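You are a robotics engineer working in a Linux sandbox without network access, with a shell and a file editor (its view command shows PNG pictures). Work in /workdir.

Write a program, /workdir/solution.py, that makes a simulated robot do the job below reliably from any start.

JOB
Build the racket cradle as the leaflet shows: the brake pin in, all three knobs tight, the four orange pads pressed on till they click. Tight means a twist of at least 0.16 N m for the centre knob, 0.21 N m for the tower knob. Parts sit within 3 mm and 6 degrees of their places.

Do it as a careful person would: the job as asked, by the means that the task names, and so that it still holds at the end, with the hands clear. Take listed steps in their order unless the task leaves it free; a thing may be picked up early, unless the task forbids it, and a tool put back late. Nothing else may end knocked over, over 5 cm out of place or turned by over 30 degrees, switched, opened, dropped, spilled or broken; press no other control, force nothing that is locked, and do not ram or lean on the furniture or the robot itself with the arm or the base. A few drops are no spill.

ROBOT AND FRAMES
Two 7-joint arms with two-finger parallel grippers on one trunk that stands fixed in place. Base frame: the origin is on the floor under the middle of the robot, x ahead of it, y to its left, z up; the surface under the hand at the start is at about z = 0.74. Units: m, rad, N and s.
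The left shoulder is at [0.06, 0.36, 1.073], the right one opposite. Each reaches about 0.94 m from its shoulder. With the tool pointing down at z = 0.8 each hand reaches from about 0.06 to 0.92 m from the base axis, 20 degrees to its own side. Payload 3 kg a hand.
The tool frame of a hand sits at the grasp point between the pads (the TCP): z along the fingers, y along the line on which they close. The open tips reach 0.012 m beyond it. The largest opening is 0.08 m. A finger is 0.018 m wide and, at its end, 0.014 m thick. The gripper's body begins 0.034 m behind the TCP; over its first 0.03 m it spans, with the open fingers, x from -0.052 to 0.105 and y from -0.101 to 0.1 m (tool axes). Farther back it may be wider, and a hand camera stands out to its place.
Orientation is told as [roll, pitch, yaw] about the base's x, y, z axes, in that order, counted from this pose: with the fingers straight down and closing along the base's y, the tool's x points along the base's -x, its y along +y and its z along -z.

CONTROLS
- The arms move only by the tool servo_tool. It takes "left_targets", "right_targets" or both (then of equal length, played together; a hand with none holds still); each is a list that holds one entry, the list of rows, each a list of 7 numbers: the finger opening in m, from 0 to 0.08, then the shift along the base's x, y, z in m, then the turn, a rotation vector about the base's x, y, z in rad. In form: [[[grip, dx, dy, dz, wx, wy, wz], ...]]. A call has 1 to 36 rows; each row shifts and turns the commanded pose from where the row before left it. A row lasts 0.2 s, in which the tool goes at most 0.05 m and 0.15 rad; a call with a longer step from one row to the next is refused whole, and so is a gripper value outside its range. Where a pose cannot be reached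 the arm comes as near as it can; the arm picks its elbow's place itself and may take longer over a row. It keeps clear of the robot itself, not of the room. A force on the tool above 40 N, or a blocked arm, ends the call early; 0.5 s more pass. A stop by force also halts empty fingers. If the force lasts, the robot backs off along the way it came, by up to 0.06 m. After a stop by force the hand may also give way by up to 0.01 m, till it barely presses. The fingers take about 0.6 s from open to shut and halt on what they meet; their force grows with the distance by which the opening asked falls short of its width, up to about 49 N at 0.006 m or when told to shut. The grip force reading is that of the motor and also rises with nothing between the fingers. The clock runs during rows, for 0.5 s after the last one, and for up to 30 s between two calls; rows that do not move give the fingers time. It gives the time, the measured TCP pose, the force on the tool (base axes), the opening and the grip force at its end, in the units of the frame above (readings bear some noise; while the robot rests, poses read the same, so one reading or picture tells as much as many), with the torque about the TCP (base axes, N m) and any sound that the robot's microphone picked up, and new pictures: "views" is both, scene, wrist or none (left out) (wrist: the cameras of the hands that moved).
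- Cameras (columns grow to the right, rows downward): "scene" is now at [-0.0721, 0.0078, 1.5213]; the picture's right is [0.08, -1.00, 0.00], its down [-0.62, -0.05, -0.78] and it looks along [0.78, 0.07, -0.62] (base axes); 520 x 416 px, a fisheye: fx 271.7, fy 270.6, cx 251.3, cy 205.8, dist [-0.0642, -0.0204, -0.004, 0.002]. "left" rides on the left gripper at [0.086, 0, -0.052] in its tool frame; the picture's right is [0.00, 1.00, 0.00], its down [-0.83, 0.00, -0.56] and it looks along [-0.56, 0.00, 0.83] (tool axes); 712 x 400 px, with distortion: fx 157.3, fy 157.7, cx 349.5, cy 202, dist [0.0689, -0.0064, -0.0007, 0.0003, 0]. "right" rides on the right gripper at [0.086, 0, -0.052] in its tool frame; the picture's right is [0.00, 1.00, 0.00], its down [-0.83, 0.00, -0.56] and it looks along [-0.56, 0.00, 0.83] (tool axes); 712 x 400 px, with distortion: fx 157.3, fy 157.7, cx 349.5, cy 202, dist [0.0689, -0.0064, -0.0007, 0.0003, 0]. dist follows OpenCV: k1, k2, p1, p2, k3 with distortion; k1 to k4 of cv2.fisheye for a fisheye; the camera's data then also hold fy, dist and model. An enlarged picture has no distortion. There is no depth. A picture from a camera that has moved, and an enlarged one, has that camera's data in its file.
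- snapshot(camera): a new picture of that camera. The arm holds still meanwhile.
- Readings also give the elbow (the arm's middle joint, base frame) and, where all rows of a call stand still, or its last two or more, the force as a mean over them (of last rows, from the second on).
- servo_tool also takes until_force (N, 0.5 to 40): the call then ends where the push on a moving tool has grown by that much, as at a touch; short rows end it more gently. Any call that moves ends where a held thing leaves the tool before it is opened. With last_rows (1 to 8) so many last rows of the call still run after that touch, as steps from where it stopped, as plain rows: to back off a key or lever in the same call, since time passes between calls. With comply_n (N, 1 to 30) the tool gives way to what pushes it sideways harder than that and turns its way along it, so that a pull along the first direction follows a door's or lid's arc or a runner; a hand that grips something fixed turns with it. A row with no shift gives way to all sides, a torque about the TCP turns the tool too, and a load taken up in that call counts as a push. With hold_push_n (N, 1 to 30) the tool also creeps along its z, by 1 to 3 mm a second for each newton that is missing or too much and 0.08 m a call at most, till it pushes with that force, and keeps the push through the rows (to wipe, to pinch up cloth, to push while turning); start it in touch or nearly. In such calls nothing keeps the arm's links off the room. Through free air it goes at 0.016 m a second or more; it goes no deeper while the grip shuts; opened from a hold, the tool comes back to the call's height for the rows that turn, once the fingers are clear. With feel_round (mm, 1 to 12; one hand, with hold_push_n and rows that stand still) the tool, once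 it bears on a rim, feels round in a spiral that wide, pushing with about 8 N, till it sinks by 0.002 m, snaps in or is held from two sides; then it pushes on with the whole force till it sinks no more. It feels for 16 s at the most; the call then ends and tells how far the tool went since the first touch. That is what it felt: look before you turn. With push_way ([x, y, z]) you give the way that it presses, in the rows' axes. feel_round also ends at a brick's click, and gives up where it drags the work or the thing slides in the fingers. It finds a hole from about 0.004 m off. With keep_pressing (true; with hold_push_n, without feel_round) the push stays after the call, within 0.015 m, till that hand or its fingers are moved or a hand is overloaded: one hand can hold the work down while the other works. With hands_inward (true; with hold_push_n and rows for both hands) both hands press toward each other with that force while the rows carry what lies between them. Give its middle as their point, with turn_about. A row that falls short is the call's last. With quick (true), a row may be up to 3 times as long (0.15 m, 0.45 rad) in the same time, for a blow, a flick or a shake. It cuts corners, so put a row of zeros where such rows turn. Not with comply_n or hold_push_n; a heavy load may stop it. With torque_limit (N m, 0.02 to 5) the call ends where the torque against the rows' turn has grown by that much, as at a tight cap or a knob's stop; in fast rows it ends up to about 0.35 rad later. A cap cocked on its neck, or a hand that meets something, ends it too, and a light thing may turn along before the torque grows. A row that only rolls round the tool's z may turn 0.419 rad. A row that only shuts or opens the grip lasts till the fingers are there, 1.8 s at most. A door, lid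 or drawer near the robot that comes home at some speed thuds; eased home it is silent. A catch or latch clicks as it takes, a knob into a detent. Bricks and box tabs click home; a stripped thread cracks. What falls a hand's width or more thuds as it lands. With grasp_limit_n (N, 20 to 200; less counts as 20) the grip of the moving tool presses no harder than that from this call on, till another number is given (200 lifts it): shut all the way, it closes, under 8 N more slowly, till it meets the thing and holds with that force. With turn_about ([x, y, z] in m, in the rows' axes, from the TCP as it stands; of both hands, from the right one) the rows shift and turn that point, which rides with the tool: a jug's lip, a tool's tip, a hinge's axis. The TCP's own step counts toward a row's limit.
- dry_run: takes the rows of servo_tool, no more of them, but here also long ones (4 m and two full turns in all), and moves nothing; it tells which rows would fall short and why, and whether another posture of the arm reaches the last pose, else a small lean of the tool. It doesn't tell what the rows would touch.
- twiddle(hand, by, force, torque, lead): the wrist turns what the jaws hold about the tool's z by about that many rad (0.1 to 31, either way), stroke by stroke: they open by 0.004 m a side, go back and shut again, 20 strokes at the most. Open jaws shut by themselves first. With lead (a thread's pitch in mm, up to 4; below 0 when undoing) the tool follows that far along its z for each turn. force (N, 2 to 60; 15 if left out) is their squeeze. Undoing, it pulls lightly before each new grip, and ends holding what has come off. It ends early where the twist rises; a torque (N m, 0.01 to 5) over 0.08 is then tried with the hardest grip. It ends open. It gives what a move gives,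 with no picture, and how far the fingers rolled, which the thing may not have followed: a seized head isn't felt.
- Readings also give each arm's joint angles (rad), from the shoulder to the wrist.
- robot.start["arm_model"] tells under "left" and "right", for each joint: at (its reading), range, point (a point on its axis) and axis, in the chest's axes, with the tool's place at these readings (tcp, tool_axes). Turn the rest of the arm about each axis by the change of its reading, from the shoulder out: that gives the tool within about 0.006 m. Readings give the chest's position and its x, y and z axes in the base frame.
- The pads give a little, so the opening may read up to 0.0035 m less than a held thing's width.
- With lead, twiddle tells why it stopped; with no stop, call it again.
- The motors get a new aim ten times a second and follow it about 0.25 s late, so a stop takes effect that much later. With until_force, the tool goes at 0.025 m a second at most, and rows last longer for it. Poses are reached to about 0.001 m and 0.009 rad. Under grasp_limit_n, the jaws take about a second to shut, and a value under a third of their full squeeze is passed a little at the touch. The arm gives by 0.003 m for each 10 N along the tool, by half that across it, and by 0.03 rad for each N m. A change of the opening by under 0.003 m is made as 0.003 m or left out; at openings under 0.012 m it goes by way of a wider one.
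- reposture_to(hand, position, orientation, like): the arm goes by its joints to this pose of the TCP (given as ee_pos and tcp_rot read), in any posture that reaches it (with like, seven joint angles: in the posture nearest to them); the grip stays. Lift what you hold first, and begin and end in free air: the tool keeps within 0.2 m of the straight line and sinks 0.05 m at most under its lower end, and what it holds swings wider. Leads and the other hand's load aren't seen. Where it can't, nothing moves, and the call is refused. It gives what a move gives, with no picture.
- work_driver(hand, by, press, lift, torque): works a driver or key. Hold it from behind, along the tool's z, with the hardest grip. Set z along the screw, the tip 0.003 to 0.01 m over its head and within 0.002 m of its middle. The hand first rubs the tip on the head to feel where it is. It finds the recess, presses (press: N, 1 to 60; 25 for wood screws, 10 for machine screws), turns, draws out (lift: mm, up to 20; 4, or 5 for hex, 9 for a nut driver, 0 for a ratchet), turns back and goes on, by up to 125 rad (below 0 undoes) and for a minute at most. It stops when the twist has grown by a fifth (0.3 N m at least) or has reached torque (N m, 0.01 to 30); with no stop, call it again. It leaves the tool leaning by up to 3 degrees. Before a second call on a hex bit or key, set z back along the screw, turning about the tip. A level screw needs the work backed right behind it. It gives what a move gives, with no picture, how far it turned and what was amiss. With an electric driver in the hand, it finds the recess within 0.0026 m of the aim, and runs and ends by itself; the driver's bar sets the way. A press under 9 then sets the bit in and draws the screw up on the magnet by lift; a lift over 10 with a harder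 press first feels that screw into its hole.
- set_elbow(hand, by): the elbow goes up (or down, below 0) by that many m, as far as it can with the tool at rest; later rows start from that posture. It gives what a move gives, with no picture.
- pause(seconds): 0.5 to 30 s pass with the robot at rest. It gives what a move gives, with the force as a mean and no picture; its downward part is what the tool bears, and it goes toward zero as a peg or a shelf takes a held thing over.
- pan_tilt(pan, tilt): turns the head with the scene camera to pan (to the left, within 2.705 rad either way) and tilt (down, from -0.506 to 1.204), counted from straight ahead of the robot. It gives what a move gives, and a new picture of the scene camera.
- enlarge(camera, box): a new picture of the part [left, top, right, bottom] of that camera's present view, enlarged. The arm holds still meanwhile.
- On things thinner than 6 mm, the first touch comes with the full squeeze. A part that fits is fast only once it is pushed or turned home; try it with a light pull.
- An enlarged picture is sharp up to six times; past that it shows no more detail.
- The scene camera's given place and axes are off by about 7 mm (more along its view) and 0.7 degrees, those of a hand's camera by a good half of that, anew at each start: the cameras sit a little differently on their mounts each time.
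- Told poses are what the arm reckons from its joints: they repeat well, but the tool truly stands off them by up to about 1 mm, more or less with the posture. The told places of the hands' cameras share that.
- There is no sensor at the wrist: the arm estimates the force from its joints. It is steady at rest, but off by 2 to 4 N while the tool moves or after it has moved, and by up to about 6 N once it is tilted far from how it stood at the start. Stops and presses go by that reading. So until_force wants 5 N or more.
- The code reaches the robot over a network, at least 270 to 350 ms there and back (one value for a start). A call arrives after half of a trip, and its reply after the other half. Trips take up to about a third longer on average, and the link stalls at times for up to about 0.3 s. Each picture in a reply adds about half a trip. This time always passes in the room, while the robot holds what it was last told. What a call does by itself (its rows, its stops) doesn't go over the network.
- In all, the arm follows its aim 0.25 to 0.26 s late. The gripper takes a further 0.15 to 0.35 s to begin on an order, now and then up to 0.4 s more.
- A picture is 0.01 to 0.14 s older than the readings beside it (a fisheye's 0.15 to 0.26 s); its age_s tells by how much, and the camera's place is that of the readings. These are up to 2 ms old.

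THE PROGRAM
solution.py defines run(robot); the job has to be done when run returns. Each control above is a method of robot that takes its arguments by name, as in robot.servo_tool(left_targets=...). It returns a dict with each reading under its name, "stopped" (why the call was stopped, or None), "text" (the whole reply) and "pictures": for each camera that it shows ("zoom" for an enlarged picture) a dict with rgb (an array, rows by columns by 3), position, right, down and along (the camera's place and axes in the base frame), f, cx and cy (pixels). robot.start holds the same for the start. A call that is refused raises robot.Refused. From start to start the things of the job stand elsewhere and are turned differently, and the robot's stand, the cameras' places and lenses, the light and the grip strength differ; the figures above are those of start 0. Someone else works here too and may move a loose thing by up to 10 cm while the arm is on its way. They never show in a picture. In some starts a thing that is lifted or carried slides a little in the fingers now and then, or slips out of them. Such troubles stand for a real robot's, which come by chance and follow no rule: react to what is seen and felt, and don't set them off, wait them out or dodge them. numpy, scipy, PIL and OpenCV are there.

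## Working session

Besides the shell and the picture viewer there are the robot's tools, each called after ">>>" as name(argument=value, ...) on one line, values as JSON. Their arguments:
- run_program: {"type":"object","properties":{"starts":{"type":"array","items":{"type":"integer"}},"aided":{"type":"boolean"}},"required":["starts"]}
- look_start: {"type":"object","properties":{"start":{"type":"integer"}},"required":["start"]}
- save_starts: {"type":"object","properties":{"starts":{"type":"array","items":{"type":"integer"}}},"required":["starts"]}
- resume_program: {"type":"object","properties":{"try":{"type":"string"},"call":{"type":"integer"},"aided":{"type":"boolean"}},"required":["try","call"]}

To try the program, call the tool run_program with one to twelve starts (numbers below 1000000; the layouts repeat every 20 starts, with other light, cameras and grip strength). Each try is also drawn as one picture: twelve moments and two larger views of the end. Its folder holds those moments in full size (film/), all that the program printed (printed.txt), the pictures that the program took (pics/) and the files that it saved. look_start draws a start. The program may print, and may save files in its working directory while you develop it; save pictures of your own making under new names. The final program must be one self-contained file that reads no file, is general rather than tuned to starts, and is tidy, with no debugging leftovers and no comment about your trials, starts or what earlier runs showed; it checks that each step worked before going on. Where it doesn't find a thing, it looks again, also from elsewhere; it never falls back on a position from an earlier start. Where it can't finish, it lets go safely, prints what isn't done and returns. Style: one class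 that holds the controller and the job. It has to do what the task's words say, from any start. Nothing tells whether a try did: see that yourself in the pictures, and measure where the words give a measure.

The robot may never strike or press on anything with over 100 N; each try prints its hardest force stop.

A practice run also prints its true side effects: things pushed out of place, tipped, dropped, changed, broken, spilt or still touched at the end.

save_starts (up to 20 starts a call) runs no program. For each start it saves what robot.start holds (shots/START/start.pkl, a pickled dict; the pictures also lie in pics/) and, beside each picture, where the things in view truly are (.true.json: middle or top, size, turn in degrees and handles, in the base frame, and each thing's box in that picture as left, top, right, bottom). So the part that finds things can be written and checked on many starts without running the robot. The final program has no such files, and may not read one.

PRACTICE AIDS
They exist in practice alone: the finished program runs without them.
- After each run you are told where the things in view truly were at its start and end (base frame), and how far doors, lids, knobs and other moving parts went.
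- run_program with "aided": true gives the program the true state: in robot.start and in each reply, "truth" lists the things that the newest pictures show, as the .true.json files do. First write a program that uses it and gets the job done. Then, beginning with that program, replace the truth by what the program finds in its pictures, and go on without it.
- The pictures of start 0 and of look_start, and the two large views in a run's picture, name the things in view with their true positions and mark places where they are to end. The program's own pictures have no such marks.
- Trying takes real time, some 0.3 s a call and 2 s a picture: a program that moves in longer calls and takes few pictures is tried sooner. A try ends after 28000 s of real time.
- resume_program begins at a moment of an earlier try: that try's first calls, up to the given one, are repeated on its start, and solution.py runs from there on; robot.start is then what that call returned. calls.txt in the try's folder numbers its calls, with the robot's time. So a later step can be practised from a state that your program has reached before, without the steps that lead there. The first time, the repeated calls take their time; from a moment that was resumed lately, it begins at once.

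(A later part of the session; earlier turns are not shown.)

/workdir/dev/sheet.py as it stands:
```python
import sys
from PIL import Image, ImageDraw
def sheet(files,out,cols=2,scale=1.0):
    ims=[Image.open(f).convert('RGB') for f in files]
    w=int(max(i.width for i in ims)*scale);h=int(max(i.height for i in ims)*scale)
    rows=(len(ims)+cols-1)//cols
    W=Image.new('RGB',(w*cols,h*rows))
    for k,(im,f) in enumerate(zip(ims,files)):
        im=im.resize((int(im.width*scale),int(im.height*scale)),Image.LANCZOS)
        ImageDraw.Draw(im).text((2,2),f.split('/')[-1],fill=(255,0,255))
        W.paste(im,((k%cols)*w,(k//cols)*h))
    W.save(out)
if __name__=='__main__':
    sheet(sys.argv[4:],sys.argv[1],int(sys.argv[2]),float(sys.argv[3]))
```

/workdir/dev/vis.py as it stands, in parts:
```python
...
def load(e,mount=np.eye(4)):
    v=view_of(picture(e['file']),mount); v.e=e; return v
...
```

```bash
cd /workdir; python /tmp/kn.py | grep -E "^==|FEEL|^(tower|centre|pad|ring|pin)" | sed -e 's/stopped in row 2 (.* hand): //' -e 's/the .* tool went since the first touch//' | cut -c1-170 | tail -32; f=runs/035_start95/log.txt; n=$(grep -n "^ *#601 " $f | cut -d: -f1); sed -n "$((n-50)),$((n+22))p" $f | grep -E "TRUE|track|height_over|picture" | cut -c1-220
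```

```text
== 033_start23/l
#179 t364 r 2 FEEL (668.2 174.4 824.1|y42.6 s12.2) w34.5 F[-3, -6, 5] Tz0.06  : [-0.0001, 0.0, -0.0001]
== 033_start24/l
#509 t1096 l 2 FEEL (578.1 257.1 890.2|y-14.8 s1.1) w31.0 F[3, 2, 9] Tz-0.11  : [-0.001, 0.0026, -0.0022]
== 033_start35/l
#574 t1403 l 2 FEEL (502.3 59.4 890.0|y-54.4 s1.1) w31.1 F[5, 14, 7] Tz-0.04  : [0.0042, -0.0012, -0.0021]
== 033_start49/l
#535 t1192 r 2 FEEL (519.9 191.7 889.8|y43.7 s0.8) w31.3 F[0, -2, 4] Tz0.09 it sank and bears again, or is held from two sides : [-0.0007, 0.0017, -0.0089]
== 033_start54/l
#243 t487 r 2 FEEL (614.9 221.6 828.3|y32.6 s10.0) w37.1 F[-1, -1, 1] Tz0.17 it sank and bears again, or is held from two sides : [0.0004, 0.0, -0.0004]
== 035_start73/l
#588 t1318 l 2 FEEL (757.2 212.3 896.7|y-33.4 s30.1) w29.1 F[1, -1, 1] Tz0.00 it sank and bears again, or is held from two sides : [0.0, -0.0001, -0.0083]
== 035_start95/l
#601 t1393 l 2 FEEL (499.4 58.6 890.7|y-55.2 s0.7) w31.2 F[0, 2, 2] Tz0.07 it sank and bears again, or is held from two sides : [0.0024, -0.0032, -0.0089]
== 035_start96/l
#552 t1196 l 2 FEEL (569.2 280.3 893.1|y-1.8 s0.3) w31.3 F[3, -1, 1] Tz-0.06 it sank and bears again, or is held from two sides : [0.0006, 0.0, -0.0082]
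== 041_start86/l
#193 t340 r 2 FEEL (482.1 208.4 824.6|y41.9 s0.9) w34.6 F[0, 0, 0] Tz0.14 it sank and bears again, or is held from two sides : [0.0002, 0.0002, -0.0002]
== 041_start95/l
#646 t1471 l 2 FEEL (498.5 59.2 890.6|y-54.4 s0.7) w31.2 F[-1, 2, 4] Tz0.16 it sank and bears again, or is held from two sides : [0.0023, -0.0031, -0.0088]
== 047_start153/
#291 t581 r 2 FEEL (705.9 60.5 836.3|y29.0 s10.8) w34.2 F[-12, -6, 14] Tz0.08  : [0.0002, 0.0, -0.0006]
tower knob 124 feel 7 [876.6   879.145 880.3   881.    882.8  ]
centre knob 62 feel 4 [808.3 808.7 809.1 809.6 821.6]
pad 255 feel 10 [889.2 893.  893.8 895.3 900.8]
ring 61 feel 0 [779.8 780.  780.3 781.  781.6]
pin 68 feel 2 [761.8  763.1  765.5  773.63 774.1 ]
    #573 picture 116 find_cradle
    > track rec base(525.3 219.8 739.9 | yaw -98.3 lean 0.0) s0.71
    < track True base(525.5 219.6 739.9 | yaw -98.3 lean 0.0) s0.71 
    > track rec bar(525.1 218.9 789.2 | yaw 79.9 lean 0.2) s0.87
    < track True bar(524.8 219.1 789.2 | yaw 80.0 lean 0.3) s0.87 
    > track rec arm(553.4 377.8 850.3 | yaw 77.5 lean 0.4) s0.84
    < track True arm(553.4 377.9 850.3 | yaw 77.5 lean 0.5) s0.84 
    > track rec arm(497.0 62.3 854.2 | yaw -100.7 lean 2.6) s0.85
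    < track True arm(496.5 62.0 854.2 | yaw -101.2 lean 2.9) s0.85 
      #577 picture 117 fetch/inspect
      #580 picture 118 fetch/inspect
        #583 picture 119 fetch/take/grip
        #588 picture 120 fetch/take/measure_grasp
      #593 picture 121 insert/aim_at
      TRUE knob (533, 10, 940) y-100 t0
      > track rec bar(524.8 219.1 789.2 | yaw 80.0 lean 0.3) s0.87
      < track True bar(524.5 219.5 789.2 | yaw 80.1 lean 0.1) s0.87 
      #596 picture 122 insert/measure_grasp
      TRUE knob (497, 63, 920) y-100 t0
    > height_over tower knob(500.0 58.4 877.8 | yaw -10.0 lean 1.0) s0.81
      #607 picture 123 secure/height_over
      TRUE bar (525, 220, 839) y-99 t0; knob (499, 62, 889) y-101 t0; block (501, 73, 826) y-101 t0; arm (545, 348, 879) y78 t0; support (503, 84, 889) y-103 t7; knob (551, 377, 882) y-120 t0; arm (504, 95, 879) y-100 t7
      > track rec bar(524.5 219.5 789.2 | yaw 80.1 lean 0.1) s0.87
      < track True bar(524.4 219.6 789.1 | yaw 80.6 lean 0.1) s0.87 
    < height_over 7.35 tower knob(497.9 62.1 880.1 | yaw -11.1 lean 0.6) s0.81 
```

```bash
cd /workdir; cat dev/t54.py; python - <<'E'
import json,glob,os
fs=sorted(glob.glob('/workdir/runs/049_start178/pics/*_zoom.png'),key=lambda f:int(os.path.basename(f).split('_')[0]))
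calls=[l.split() for l in open('/workdir/runs/049_start178/calls.txt')]
en=[c for c in calls if c[3]=='enlarge']
for f,c in list(zip(fs,en))[-36:]:
    j=json.load(open(f[:-4]+'.json'))
    print(c[0],c[1],os.path.basename(f),[round(v*1000) for v in j['position']])
E
```

```text
import sys,pickle; sys.path.insert(0,'/workdir')
from build import *
st=pickle.load(open('/workdir/runs/048_start160/state_1064.pkl','rb'))
c=CradleBuilder.__new__(CradleBuilder); vars(c).update(st)
for t in c.things: t.shape=SHAPES[t.kind]
p,=c.loose('pad')
for name,pose in (('believed',p.pose),('lying',resting(p.shape,rot(0,0,2.0)@rot(0,np.pi/2,0),np.array([511,33,752.]),c.without(p)))):
    p.pose=pose
    g=c.ground(3,height_map(c.without(p)))
    T=c.touches(p,g); print(name,centre(p).round(),'touches',len(T),'outlets',len(list(c.outlets(p))),'access',c.cost_of(p,p.pose[None],c.without(p)))
    print(sorted({(h.name,round(float(np.degrees(slant(t))))) for h,t in T}))
765 1943.5 831_zoom.png [540, 302, 979]
774 1957.2 841_zoom.png [558, 322, 1035]
782 1970.9 849_zoom.png [557, 322, 1035]
785 1974.7 852_zoom.png [529, 168, 1039]
789 1983.6 856_zoom.png [629, -164, 912]
792 1987.3 859_zoom.png [629, -253, 912]
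795 1991.4 862_zoom.png [544, -229, 871]
800 2000.3 867_zoom.png [544, -229, 817]
805 2010.0 872_zoom.png [413, 184, 1015]
808 2013.3 875_zoom.png [392, 160, 997]
817 2027.7 884_zoom.png [416, 148, 1035]
825 2041.7 892_zoom.png [414, 148, 1036]
828 2045.1 895_zoom.png [519, 119, 1039]
832 2054.7 899_zoom.png [768, 50, 902]
837 2066.9 905_zoom.png [849, 112, 939]
841 2073.8 909_zoom.png [528, 168, 1039]
845 2080.6 913_zoom.png [850, 112, 938]
850 2092.9 918_zoom.png [768, 51, 903]
854 2099.5 922_zoom.png [528, 169, 1040]
858 2111.5 926_zoom.png [850, 113, 937]
863 2124.0 931_zoom.png [767, 51, 902]
867 2130.9 935_zoom.png [529, 168, 1041]
871 2142.9 939_zoom.png [849, 113, 937]
876 2155.5 944_zoom.png [769, 52, 902]
880 2162.8 948_zoom.png [527, 168, 1040]
884 2175.5 953_zoom.png [849, 114, 940]
889 2187.8 958_zoom.png [768, 52, 902]
893 2195.2 962_zoom.png [529, 168, 1039]
897 2208.0 966_zoom.png [849, 113, 939]
902 2220.7 971_zoom.png [767, 52, 902]
906 2227.3 975_zoom.png [528, 168, 1040]
910 2239.3 979_zoom.png [849, 113, 937]
915 2251.8 984_zoom.png [769, 52, 903]
919 2258.6 988_zoom.png [528, 168, 1039]
923 2270.7 992_zoom.png [850, 113, 938]
928 2283.1 997_zoom.png [768, 52, 902]
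```

View /workdir/runs/049_start178/film.png

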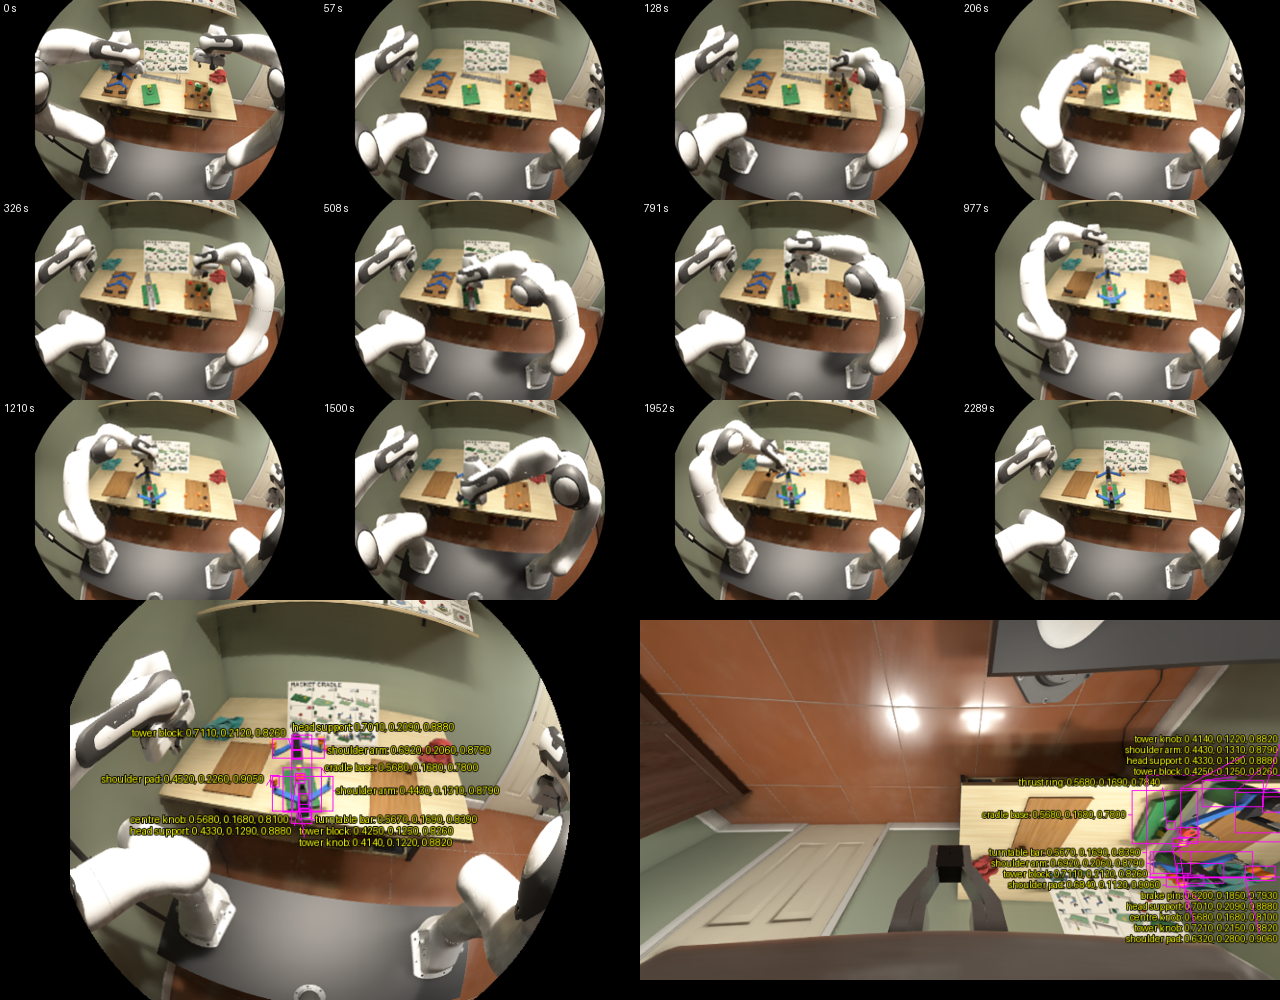

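```bash
cd /workdir; P=runs/049_start178/pics; python dev/sheet.py /tmp/a.png 3 0.75 $P/892_zoom.png $P/895_zoom.png $P/899_zoom.png $P/905_zoom.png $P/909_zoom.png $P/913_zoom.png; awk '$1>=815 && $1<842' runs/049_start178/calls.txt | awk '{printf "%s:%s:%s ", $1,$2,substr($4,1,4)}'; cat $P/899_zoom.json; cat $P/905_zoom.json
```

```text
815:2025.9:serv 816:2027.3:paus 817:2027.7:enla 818:2029.3:serv 819:2030.3:serv 820:2032.0:serv 821:2037.0:serv 822:2038.7:serv 823:2039.9:serv 824:2041.3:paus 825:2041.7:enla 826:2043.4:serv 827:2044.8:paus 828:2045.1:enla 829:2050.8:serv 830:2052.7:serv 831:2054.1:paus 832:2054.7:enla 833:2056.4:serv 834:2063.9:repo 835:2065.1:serv 836:2066.5:paus 837:2066.9:enla 838:2069.8:serv 839:2072.1:serv 840:2073.4:paus 841:2073.8:enla {"position": [0.7677, 0.0505, 0.9023], "right": [1.0, 0.0056, -0.0005], "down": [0.0055, -0.9562, 0.2928], "along": [0.0012, -0.2928, -0.9562], "f": 369.0, "cx": 214.3, "cy": 433.7, "age_s": 0.048}{"position": [0.849, 0.1121, 0.9388], "right": [0.5008, -0.8655, -0.0013], "down": [-0.8272, -0.4791, 0.2935], "along": [-0.2547, -0.146, -0.956], "f": 549.7, "cx": 385.2, "cy": 303.6, "age_s": 0.038}
```

View /tmp/a.png

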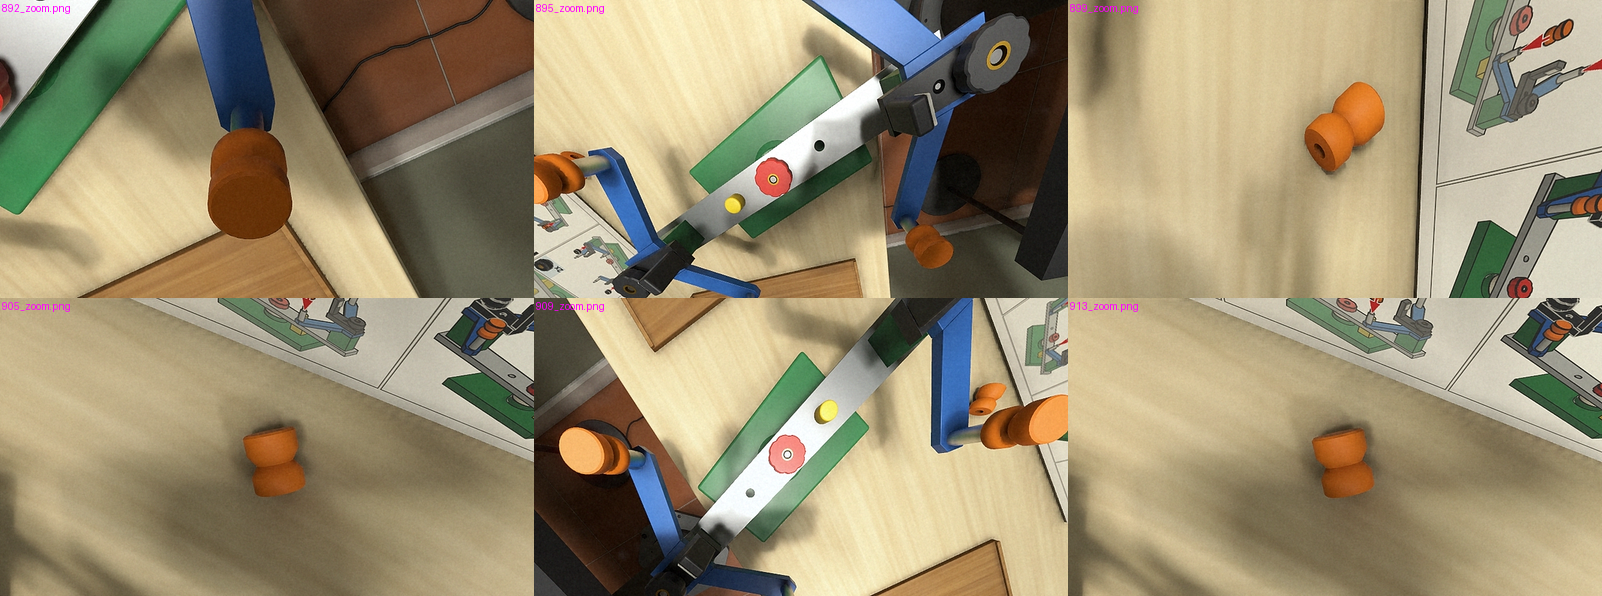

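```bash
cd /workdir; cat dev/drop.py; cat dev/stuck.py; ls runs/047_start138/state_* | tail -3; sed -n 1,180p src/e_reach.py
```

```text
"""drop.py n: random drops at random steps; keeps the states in which the part has no grip -> /tmp/stuck.pkl"""
import sys; ARG=sys.argv[1:]; sys.argv=['x']
__name__='x'
exec(open('/workdir/dev/sim.py').read())
def dropped(L,seed):
    global RNG
    c=make(L,0); RNG=np.random.default_rng(seed*100+L); c.move_step=c.drop_step=None
    step=RNG.choice([1,3,4,5,6,7,8,9,10,11,12,13,14,15,16]); cr=c.foreseen(step+1)
    for t,(k,car,seat) in list(zip(cr,STEPS))[1:step]:
        t.carrier,t.seat=cr[car],seat; c.things=c.without(c.loose(k)[0])+[t]; c.cradle.append(t)
    p=c.loose(STEPS[step][0])[0]; a,b=centre(p),centre(cr[step])
    c.scatter(p,a+max(0,RNG.uniform(-1.5,1))*(b-a),RNG.choice([60,120,250]),True)
    c.step=step-1
    return c,p,step
def go(a):
    c,p,step=dropped(*a)
    if c.in_reach(grips_of(p,all_holds(p.kind),height_map(c.without(p)))): return a,'ok'
    if c.hindrances(p): return a,'hindered'
    return a,'%s %s base %s wall %d'%(p.kind,ps(p.pose),apply(inverse(c.base.pose),centre(p))[:2].round(),c.bounds[1,1]-centre(p)[1])
if ARG and ARG[0].isdigit():
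    n=collections.Counter(); stuck=[]
    for a in [(L,s) for s in range(int(ARG[0])) for L in range(20)]:
        a,r=go(a); n[r if len(r)<9 else 'stuck']+=1
        if len(r)>8: print(a,r); stuck.append(a)
    print(n); pickle.dump(stuck,open('/workdir/dev/stuck.pkl','wb'))
import sys; A=sys.argv[1:]; sys.argv=['x']
exec(open('/workdir/dev/drop.py').read())
def run1(a):
    global print
    import builtins
    if a=='wall':
        c=make(1,0); s=state('027_start1',335); c.things,c.cradle,c.base=s.things,s.cradle,s.base; step=10; p=c.loose('support')[0]; c.step=9
    else: c,p,step=dropped(*a)
    out=[]; print=lambda *x: out.append(' '.join(map(str,x))); t=time.process_time(); where='%s %s base %s'%(p.kind,ps(p.pose),apply(inverse(c.base.pose),centre(p))[:2].round())
    old=Sim.coax
    def coax(s,part):
        r=CradleBuilder.coax(s,part); part.true=part.pose; s.note('coax',r); out.append('coax%d'%r); return r
    Sim.coax=coax
    kind,car,seat=STEPS[step]; c.things=c.without(*[o for o in c.loose(kind) if o is not p]); n=SHAPES[kind].count; SHAPES[kind].count=len(c.of(kind))
    try: c.mount(kind,c.cradle[car],seat); ok=True
    except LookupError: ok=False
    SHAPES[kind].count=n; print=builtins.print
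    return ok,'%s %s %s cpu%.0f puts%d %s'%(a,'ok' if ok else 'FAIL',where,time.process_time()-t,c.puts,dict(collections.Counter(o.split(': ')[-1][:30] for o in out)))
jobs=[eval(x) for x in A] or ['wall']+pickle.load(open('/workdir/dev/stuck.pkl','rb'))
import multiprocessing as mp
sys.modules['x']=sys.modules['__main__']
res=[]
for ok,line in (map(run1,jobs) if len(jobs)<2 else mp.Pool(2).imap(run1,jobs)):
    res.append(ok); print(line[:200],flush=True)
print(sum(res),len(res))
runs/047_start138/state_0758.pkl
runs/047_start138/state_0802.pkl
runs/047_start138/state_0845.pkl
# ----------------------------------------------------------------------------- reach and clearance

CELL = 2.0
MAP_CORNER = np.array([-300.0, -900.0])
MAP_SIZE = (800, 950)
BLOCKED = 3000.0


def arm_chain(model, start):
    chest = frame(np.array(start['chest position']) * 1000, np.array(start['chest axes']).T)
    axes = unit(np.array(model['axis']) @ chest[:3, :3].T)
    skew = np.cross(np.eye(3), axes[:, None])
    tool = frame(np.array(model['tcp']) * 1000, Rotation.from_matrix(np.array(model['tool_axes']).T).as_matrix())
    return Record(zero=np.array(model['at']), limits=np.array(model['range']), axes=axes, skew=skew,
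                  square=skew @ skew, points=apply(chest, np.array(model['point']) * 1000), tool=chest @ tool)


def forward(chain, joints):
    """The tool's pose, and a point on each joint's axis with its direction."""
    angles = (joints - chain.zero)[:, None, None]
    turns = np.eye(3) + np.sin(angles) * chain.skew + (1 - np.cos(angles)) * chain.square
    matrix, shift, points, axes = np.eye(3), np.zeros(3), np.zeros((7, 3)), np.zeros((7, 3))
    for i in range(7):
        points[i], axes[i] = matrix @ chain.points[i] + shift, matrix @ chain.axes[i]
        matrix = matrix @ turns[i]
        shift = points[i] - matrix @ chain.points[i]
    return frame(shift, matrix) @ chain.tool, points, axes


def posture_of(chain, joints):
    tool, points, axes = forward(chain, joints)
    return Record(joints=joints, tool=tool, points=points, axes=axes)


def solve(chain, joints, pose, spare, free=np.ones(7)):
    """The posture that reaches a pose with the least motion of the free joints, or None if it is near a limit."""
    for _ in range(12):
        posture = posture_of(chain, joints)
        turn = pose[:3, :3] @ posture.tool[:3, :3].T
        miss = np.r_[(pose - posture.tool)[:3, 3] / 1000, (turn - turn.T)[[2, 0, 1], [1, 2, 0]] / 2]
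        if np.abs(miss).max() < 1e-3:
            room = np.ptp(chain.limits, axis=1) / 2 - np.abs(joints - chain.limits.mean(1))
            return posture if min(room.min(), joints[3] - 0.55) > spare else None
        levers = posture.tool[:3, 3] - posture.points
        slopes = np.hstack([cross(posture.axes, levers) / 1000, posture.axes]) * free[:, None]
        step = slopes @ np.linalg.solve(slopes.T @ slopes + 1e-4 * np.eye(6), miss)
        joints = joints + step / max(1, np.abs(step).max() / 0.5)
    return None


def elbow_up(chain, pose, spare=0.12):
    """The posture that reaches a pose with the elbow straight above the line from shoulder to wrist, or None."""
    way = pose[:3, 3] - 207 * pose[:3, 2] - chain.points[1]
    bearing, middle = np.arctan2(way[1], way[0]), chain.limits[6].mean()
    roll = (np.arctan2(-pose[0, 1], pose[1, 1]) - bearing) * np.sign(chain.axes[6, 2])
    roll = (roll - middle + np.pi) % (2 * np.pi) - np.pi + middle
    guess = np.array([bearing * np.sign(chain.axes[0, 2]), 0.2, 0, 2, 0, 1, roll])
    return solve(chain, guess, pose, spare, np.arange(7) != 2)


def follow(chain, joints, poses):
    """The postures in which the arm goes through the poses by itself, or None if it can't."""
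    postures = []
    for pose in poses:
        postures.append(solve(chain, postures[-1].joints if postures else joints, pose, 0.02))
        if not postures[-1]:
            return None
    return postures


def poses_between(start, end, step=48.0, turn=0.145):
    shift, spin = (end - start)[:3, 3], rotvec(end[:3, :3] @ start[:3, :3].T)
    count = max(1, int(np.ceil(max(norm(shift) / step, norm(spin) / turn))))
    return [frame(start[:3, 3] + share * shift, rot(*share * spin) @ start[:3, :3])
            for share in np.arange(1, count + 1) / count]


def raised(pose, level):
    return shifted(pose, max(0, level - pose[2, 3]) * UP)


def tool_axes(yaw, tilt=0.0):
    """The tool turned about the vertical; a positive tilt lowers its camera and lifts its fingers."""
    return rot(0, 0, yaw) @ rot(0, -tilt, 0) @ FINGERS_DOWN


def slant(tools):
    return np.arccos(np.clip(-tools[..., 2, 2], -1, 1))


def stretch(chain, tools):
    """The distance from the shoulder to the wrist."""
    to_flange = tools[..., :3, 3] - 207 * tools[..., :3, 2] - chain.points[1]
    along = (to_flange * tools[..., :3, 2]).sum(-1)
    return np.hypot(along, np.sqrt(np.maximum(norm(to_flange) ** 2 - along ** 2, 0)) - 88)


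def box_points(x, y, z, pitch=7.0):
    """Points all over the faces of a box."""
    low, high = np.transpose([x, y, z])
    ticks = [np.linspace(a, b, int(np.ceil((b - a) / pitch)) + 1) for a, b in zip(low, high)]
    points = np.stack(np.meshgrid(*ticks), -1).reshape(-1, 3)
    return points[((points == low) | (points == high)).any(1)]


PALM = np.vstack([box_points((-21, 21), (-102, 102), (-43, -36)), box_points((-31, 31), (-102, 102), (-100, -58), 11),
                  box_points((-54, -34), (-19, 19), (-84, -45), 10), box_points((30, 90), (-10, 10), (-80, -60), 10),
                  box_points((76, 108), (-14, 14), (-76, -45), 9), box_points((-45, 45), (-45, 45), (-170, -105), 22)])
FINGER = np.vstack([box_points((-9, 9), (0, 14.2), (-7, 12), 5), box_points((-10, 10), (6, 20.5), (-17, -16), 5),
                    box_points((-10.5, 10.5), (9, 26.5), (-26, -25), 6)])
HAND_CORNERS = np.vstack([box_points((-31, 31), (-102, 102), (-100, -36), 110),
                          box_points((80, 108), (-14, 14), (-76, -45), 40)])
BALL = 58 * np.vstack([np.c_[circle(np.cos(dip), count=count), np.full(count, -np.sin(dip))]
                       for dip, count in ((0, 24), (0.68, 20), (0.98, 14), (1.25, 8), (QUARTER_TURN, 1))])


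def hand_points(*openings):
    fingers = [(FINGER + (0, opening / 2, 0)) * (1, side, 1) for opening in openings for side in (-1, 1)]
    return np.vstack([PALM] + fingers)


def link_points(posture):
    """Points on the arm's underside and flanks; the elbow is broad, and the forearm bows toward the robot's middle."""
    upper_arm, elbow, wrist, flange = posture.points[[2, 3, 5, 6]]
    inward = posture.axes[5] * posture.axes[0, 2]
    middles = [upper_arm] + [flange - back * posture.tool[:3, 2] for back in (15, 80, 135)]
    middles += [wrist + share * (elbow - wrist) + bow * inward
                for share, bow in ((0, 0), (0, 75), (0.18, 70), (0.36, 40), (0.5, 0), (0.75, 0), (1, 0))]
    middles += [elbow + side * posture.axes[3] for side in (-55, 55)]
    return (np.array(middles)[:, None] + BALL).reshape(-1, 3)


def height_map(things):
    """The height of the highest surface over each cell of the table."""
    ground = np.full(MAP_SIZE, TABLE, np.float32)
    for thing in things:
        for solid in thing.shape.solids:
            corners = apply(thing.pose, solid.corners)
            cells = np.clip((corners[:, :2] - MAP_CORNER) / CELL, 0, np.array(MAP_SIZE) - 2)
            low, high = cells.min(0).astype(int), cells.max(0).astype(int) + 2
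            mask = cv2.fillConvexPoly(np.zeros(high - low, np.uint8),
                                      cv2.convexHull(((cells - low)[:, ::-1] * 8).astype(np.int32)), 1, cv2.LINE_8, 3)
            spots = (np.argwhere(mask) + low) * CELL + MAP_CORNER - thing.pose[:2, 3]
            normals = solid.normals @ thing.pose[:3, :3].T
            roof = normals[:, 2] > 0.2
            tops = thing.pose[2, 3] + ((solid.offsets[roof] - spots @ normals[roof, :2].T) / normals[roof, 2]).min(1)
            window = ground[low[0]:high[0], low[1]:high[1]]
            window[mask > 0] = np.maximum(window[mask > 0], np.minimum(tops, corners[:, 2].max()))
    return ground


def widened(ground, margin):
    size = 2 * round(margin / CELL) + 1
    return cv2.dilate(ground, np.ones((size, size), np.uint8))


def under(ground, points):
    cells = np.clip(np.rint((points[:, :2] - MAP_CORNER) / CELL).astype(int), 0, np.array(MAP_SIZE) - 1)
    return ground[cells[:, 0], cells[:, 1]]


def overlap(ground, points):
    """How far the points would have to rise to be clear of everything under them."""
    return float((under(ground, points) - points[:, 2]).max())


def slides_freely(thing, place, ground, turn):
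    """Tells whether a thing can slide straight to a place, checked in steps of the given turn at most."""
    return all(overlap(ground, apply(pose, thing.shape.skin)) < 1
               for pose in poses_between(thing.pose, place, 10, turn))


def alike(one, other):
    """Tells whether two poses are turned much the same way, and stand about above one another."""
    return norm((one - other)[:2, 3]) < 30 and np.abs(one - other)[:3, :3].max() < 0.25


# ---------------------------------------------------------------------------------- grips and seats

# The leaflet's steps in their order: the part, the number of the step whose part carries it, and its seat on that.
```

```bash
cd /workdir; sed -n 199,270p src/e_reach.py; cat dev/sim.py
```

```text
         'pad': [((0, 0, 16), None, 24), ((0, 0, 20), None, 24)]}
# Further holds that only serve to move a part about on the table.
SPARE_HOLDS = {'pin': [((0, 0, 28.5), Z, 57), ((0, 0, 8), None, 8)], 'pad': [((0, 0, 13.5), Z, 27)],
               'arm': [((10, 0, 4), Y, 40)] + [((-66.4, side * 88.5, 28), None, 12) for side in (-1, 1)],
               'ring': [((0, 0, 4.5), Z, 9)], 'centre knob': [((0, 0, 9), Z, 18)], 'tower knob': [((0, 0, 9), Z, 18)]}
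BOSS_HOLDS = [((0, 0, 40), None, 47)]
ROD_HOLDS = [((side * 149.5, 0, 70), X, 29) for side in (-1, 1)]

# Heights above its seat: where a part meets its rod, below which it is surely on, where it stops short of the seat
# until it is screwed or pressed on; and how much sooner than that it may be let go, to slide down by itself.
FITS = {kind: Record(entry=entry, on=on, short=short, slack=slack) for kind, (entry, on, short, slack) in {
    'ring': (39, 14, 0, 3), 'bar': (30, 6, 0, 1), 'pin': (39, 19, 0, 15), 'centre knob': (18, 12, 6, 3),
    'block': (89, 25, 0, 14), 'arm': (39, 15, 0, 4), 'support': (29, 8.5, 0, 6), 'tower knob': (17, 12.5, 7, 3),
    'pad': (15.5, 8, 3, 3)}.items()}
# Where the fingertips press a part home, and how wide they stand open to straddle its rods.
PRESSES = {'ring': ((0, 0, 9), 25), 'bar': ((0, 0, 12), 25), 'pin': ((0, 0, 57), 0), 'block': ((0, 0, 50), 21),
           'arm': ((-11, 0, 10), 22), 'support': ((-11, 0, 12), 18), 'pad': ((0, 0, 27), 0)}
# These overhang the block, and may tip forward on their rods until the tower knob clamps them.
TIPPING = ('arm', 'support')
KNOBS = ('centre knob', 'tower knob')
SOFT = ('pad',)


def is_round(kind):
    return HOLDS[kind][0][1] is None


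def likenesses(kind):
    """The turns that leave a part looking the same."""
    count = 24 if is_round(kind) else 2 if kind in ('bar', 'block') else 1
    turns = [frame(axes=rot(0, 0, 2 * np.pi * i / count)) for i in range(count)]
    if kind in ('ring', 'block'):
        turns += [turned(turn, (HALF_TURN, 0, 0), SHAPES[kind].middle) for turn in turns]
    return np.array(turns)


def all_holds(kind):
    return HOLDS[kind] + SPARE_HOLDS.get(kind, [])


def grips_of(part, holds, ground):
    """The tool poses in which the hand has room to take the part from above, each with a cost."""
    own = height_map([part])
    maps = [(extra, gap, np.maximum(widened(ground, margin), widened(own, 2)), widened(ground, margin))
            for extra, gap, margin in ((0, 7, 5), (0.6, 5, 2), (1.6, 3.2, 2))]
    grips = []
    for rank, (point, axis, width) in enumerate(holds):
        if axis is not None:
            lines = [part.pose[:3, :3] @ axis]
        elif 0.25 < lean(part.pose) < HALF_TURN - 0.25:
            lines = [unit(cross(part.pose[:3, 2], UP))]
        else:
            lines = [part.pose[:3, :3] @ rot(0, 0, np.pi * i / 12) @ X for i in range(12)]
        hands = {gap: (hand_points(min(80, width + 2 * gap)), hand_points(width)[len(PALM):]) for _, gap, *_ in maps}
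        for line in [side * line for line in lines if abs(line[2]) < 0.3 for side in (-1, 1)]:
            down = downward(line)
            square = np.arctan2(cross(down, -part.pose[:3, 2]) @ line, -down @ part.pose[:3, 2])
            for tilt in (square if abs(square) < 0.8 else 0, *np.outer((-1, 1), (0.2, 0.4, 0.55, 0.7, 0.82)).ravel()):
                along = rot(*tilt * line) @ down
                tool = frame(apply(part.pose, point), np.column_stack([cross(line, along), line, along]))
                for extra, gap, with_part, without in maps:
                    opened, shut = hands[gap]
                    lack = max(overlap(with_part, apply(tool, opened)), overlap(without, apply(tool, shut)))
                    rise = max(0, 1.2 + lack)
                    if rise < 9.6 * np.cos(tilt) + 8 * abs(np.sin(tilt)):
                        grips.append(Record(tool=shifted(tool, rise * UP), width=width, point=np.array(point, float),
                                            opening=min(80, width + 2 * gap),
                                            cost=0.25 * rank + extra + 0.04 * rise + 1.5 * abs(tilt)))
                        break
    return grips


"""offline planning simulation: sim.py layouts seeds [v] ; vision is stubbed, motion follows the IK"""
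exec(open('/workdir/dev/st.py').read())
import collections, traceback
RNG=np.random.default_rng(0)
def slide(*a,**k): pass
def refine(views,thing,doubt,*a,**k): pass
def agreement(*a): return .8
def shown_share(*a): return .5
def detect(*a,**k): return []
def find_hole_end(*a): pass
def edge_support(*a): return 1,1
def rate(views,thing,things): thing.score=.8; return .8
def settle(views,thing,things,doubt=3):
    thing.true=getattr(thing,'true',thing.pose)
    thing.pose=shifted(turned(thing.true,RNG.normal(0,.004,3),centre(thing)),RNG.normal(0,.6,3)); thing.score=.8; return .8
class Robot(Fake):
    want=0; w={'left':80,'right':80}
    def servo_tool(s,**a):
        h='left' if 'left_targets' in a else 'right'; r=Fake.servo_tool(s,**a)
        r[h+'_gripper_width']=max(r[h+'_gripper_width'],s.want/1e3)
        if a.get('until_force',0)>20: r['heard']='snap'
        return r
    def twiddle(s,hand,**a): return dict(s.reply(hand),text='torque asked for')
class Sim(CradleBuilder):
    verbose=False
    def note(s,*a):
        s.notes.append(' '.join(short(x) for x in a))
        if s.verbose: print('   ',s.notes[-1])
    def picture(s,hand,*a):
        s.pics+=1; return Record(screens=[None],pose=s.tool(hand)@hand.camera,f=500)
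    def notice(s,*a):
        for t in s.loose(): t.score=.8
        if s.dropped: s.things.append(s.dropped); s.dropped=None
    def measure_grasp(s,hand,gauge=None):
        if gauge: return
        hand.grasp=shifted(hand.grasp,RNG.normal(0,.3,3)*(1,0,1))
        if s.step==s.drop_step and hand.held.kind!='bar':
            s.drop_step=None; p=hand.held; hand.held=None; s.robot.want=0
            a,b=p.pose[:3,3],s.tool(hand)[:3,3]; at=a+RNG.uniform(0,1)*(b-a); s.last_seen[p.kind].append(at)
            s.dropped=s.scatter(p,at,120,True); s.note('DROP',p); raise RuntimeError('dev slip')
    def height_over(s,part,*a):
        part.pose=part.carrier.pose@part.seat; CradleBuilder.height_over(s,part,*a); part.pose=part.carrier.pose@part.seat; return 0.0
    def scatter(s,p,at,far,tumble):
        others=s.without(p); H=height_map(others); F=height_map([t for t in others if t.kind in TRAYS])
        for _ in range(500):
            d=RNG.normal(size=2); spot=at[:2]+unit(d)*far*np.sqrt(RNG.uniform())
            rests=[r for r,_ in p.shape.rests if p.kind!='pin' or abs(r[2,2])<.01]
            axes=rot(0,0,RNG.uniform(0,6.28))@rests[RNG.integers(len(rests))] if tumble else rot(0,0,RNG.uniform(-.5,.5))@p.pose[:3,:3]
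            T=resting(p.shape,axes,spot,others); pts=apply(T,p.shape.skin)
            if overlap(widened(H,2),pts)<.5 and (pts[:,:2]>s.bounds[0]).all() and (pts[:,:2]<s.bounds[1]).all():
                p.pose=p.true=T; break
        p.score=.8; return p
    def grip(s,part,plan,*a,**k):
        s.robot.want=plan.grip.width
        if s.verbose: s.note('take',part,plan)
        return CradleBuilder.grip(s,part,plan,*a,**k)
    def let_go(s,hand,*a):
        s.robot.want=0; p=CradleBuilder.let_go(s,hand,*a)
        if apply(p.pose,p.shape.corners)[:,2].min()<TABLE+20 and p.kind!='pin':
            ups=np.vstack([r[2]@likenesses(p.kind)[:,:3,:3] for r,_ in p.shape.rests]); up=ups[(ups@p.pose[2,:3]).argmax()]
            p.pose=resting(p.shape,rot(*swing(p.pose[:3,:3]@up,UP))@p.pose[:3,:3],centre(p),s.without(p))
        p.true=p.pose; return p
    def put_down(s,part,plan,*a,**k):
        s.note('put',part,plan.hand,plan.seat); s.puts+=1; return CradleBuilder.put_down(s,part,plan,*a,**k)
    def drag(s,part,plan):
        s.note('drag',part,plan); s.puts+=100; CradleBuilder.drag(s,part,plan); part.true=part.pose; s.robot.want=0
    def inspect(s,hand,part):
        if s.step==s.move_step:
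            s.move_step=None; s.scatter(part,centre(part),100,False); s.note('MOVE',part)
        return CradleBuilder.inspect(s,hand,part)
    def mount(s,kind,*a):
        s.step=len(s.cradle)-1
        if s.verbose: print('step',s.step,kind)
        return CradleBuilder.mount(s,kind,*a)
    def survey(s): pass
    def flatten(s,knob):
        CradleBuilder.flatten(s,knob); knob.flat=getattr(knob,'flat',0)+1
        if knob.kind=='tower knob' and knob.flat==1:
            t=min(s.of('arm'),key=lambda t:norm((t.pose-knob.pose)[:2,3])); t.pose=turned(t.pose,RNG.choice([-.05,.05])*UP,t.pose[:3,3])
    def nudge(s,t,*a):
        try: CradleBuilder.nudge(s,t,*a)
        except RuntimeError as e: print('nudge',t.kind,e); raise
        s.carry_along(t,turned(t.pose,a[-1]*UP,t.pose[:3,3]))
    def slacken(s,*a):
        try: CradleBuilder.slacken(s,*a)
        except RuntimeError as e: print('slacken',e); raise
    def square_bar(s):
        for t in s.of('bar'): s.carry_along(t,turned(t.pose,RNG.choice([-.03,.03])*UP,t.pose[:3,3]))
        CradleBuilder.square_bar(s)
    def turn_bar(s):
        if not getattr(s,'spun',0):
            s.spun=1; t,=s.of('bar'); t.pose=turned(t.pose,RNG.uniform(-.4,.4)*UP,t.pose[:3,3])
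        CradleBuilder.turn_bar(s)
        if abs(s.askew(*s.of('bar')))>.025: print('bar not turned back')
def make(layout,seed):
    global RNG; RNG=np.random.default_rng(seed*100+layout)
    f=sorted(glob.glob('/workdir/runs/02[34]_start%d/state_*.pkl'%layout))[0]
    R=Robot(layout); c=Sim(R); vars(c).update(pickle.load(open(f,'rb')))
    for t in c.things: t.shape=SHAPES[t.kind]
    for h in c.hands: R.q[h.name]=c.joints(h); R.ch[h.name]=h.chain; c.readings.update(R.reply(h.name))
    fresh=Sim(R)
    for h,g in zip(c.hands,fresh.hands): h.home=g.home; [setattr(h,k,v) for k,v in vars(g).items() if not hasattr(h,k)]
    c.bounds[1,1]=np.clip(c.bounds[0,1]+1330,c.bounds[1,1]-30,c.bounds[1,1]+120)
    if layout==17 and c.of('leaflet')[0].pose[0,3]<500: c.of('leaflet')[0].pose=frame((700,-100,740))
    c.cradle=[c.base]; c.notes=[]; c.pics=c.puts=0; c.step=-1; c.dropped=None
    c.move_step=RNG.integers(16) if seed else None; c.drop_step=RNG.integers(16) if seed%2==0 and seed else None
    c.absent=[k for k in PARTS for _ in range(SHAPES[k].count-len(c.of(k)))]
    for k in c.absent: c.things.append(c.scatter(thing_of(k,np.eye(4)),centre(c.of(TRAYS[k not in TIPPING])[0]),130,False))
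    return c
def one(a):
    global print
    import builtins
    c=make(*a); t=time.process_time(); out=[]
    print=lambda *x: (out.append(' '.join(map(str,x))),Sim.verbose and builtins.print(*x))
    try: c.build()
    except Exception: out.append(traceback.format_exc()[-600:])
    print=builtins.print
    ok=out[-1]=='The cradle is built.'; cnt=collections.Counter(o.replace('; trying again','').split('. Not done')[0] for o in out if 'dev slip' not in o and o!='The cradle is built.')
    return ok,'%d/%d %s cpu%.0f calls%s puts%d %s %s %s'%(*a,'ok' if ok else 'FAIL@%d'%c.step,time.process_time()-t,c.robot.n,c.puts,c.absent or '',dict(cnt) or '','' if ok else [n for n in c.notes if n[:4] in('MOVE','DROP')])
if __name__=='__main__':
    rng=lambda s:[i for a in s.split(',') for i in (range(int(a.split('-')[0]),int(a.split('-')[-1])+1))]
    jobs=[tuple(map(int,a.split('/'))) for a in sys.argv[1].split(',')] if '/' in sys.argv[1] else [(l,s) for s in rng(sys.argv[2]) for l in rng(sys.argv[1])]; Sim.verbose='v' in sys.argv[3:]
    import multiprocessing as mp
    res=[]
    for ok,line in (map(one,jobs) if len(jobs)==1 else mp.Pool(2).imap(one,jobs)):
        res.append(ok)
        if not('q' in sys.argv[3:] and ok and '{' not in line): print(line[:420],flush=True)
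    print(sum(res),'of',len(res))
```

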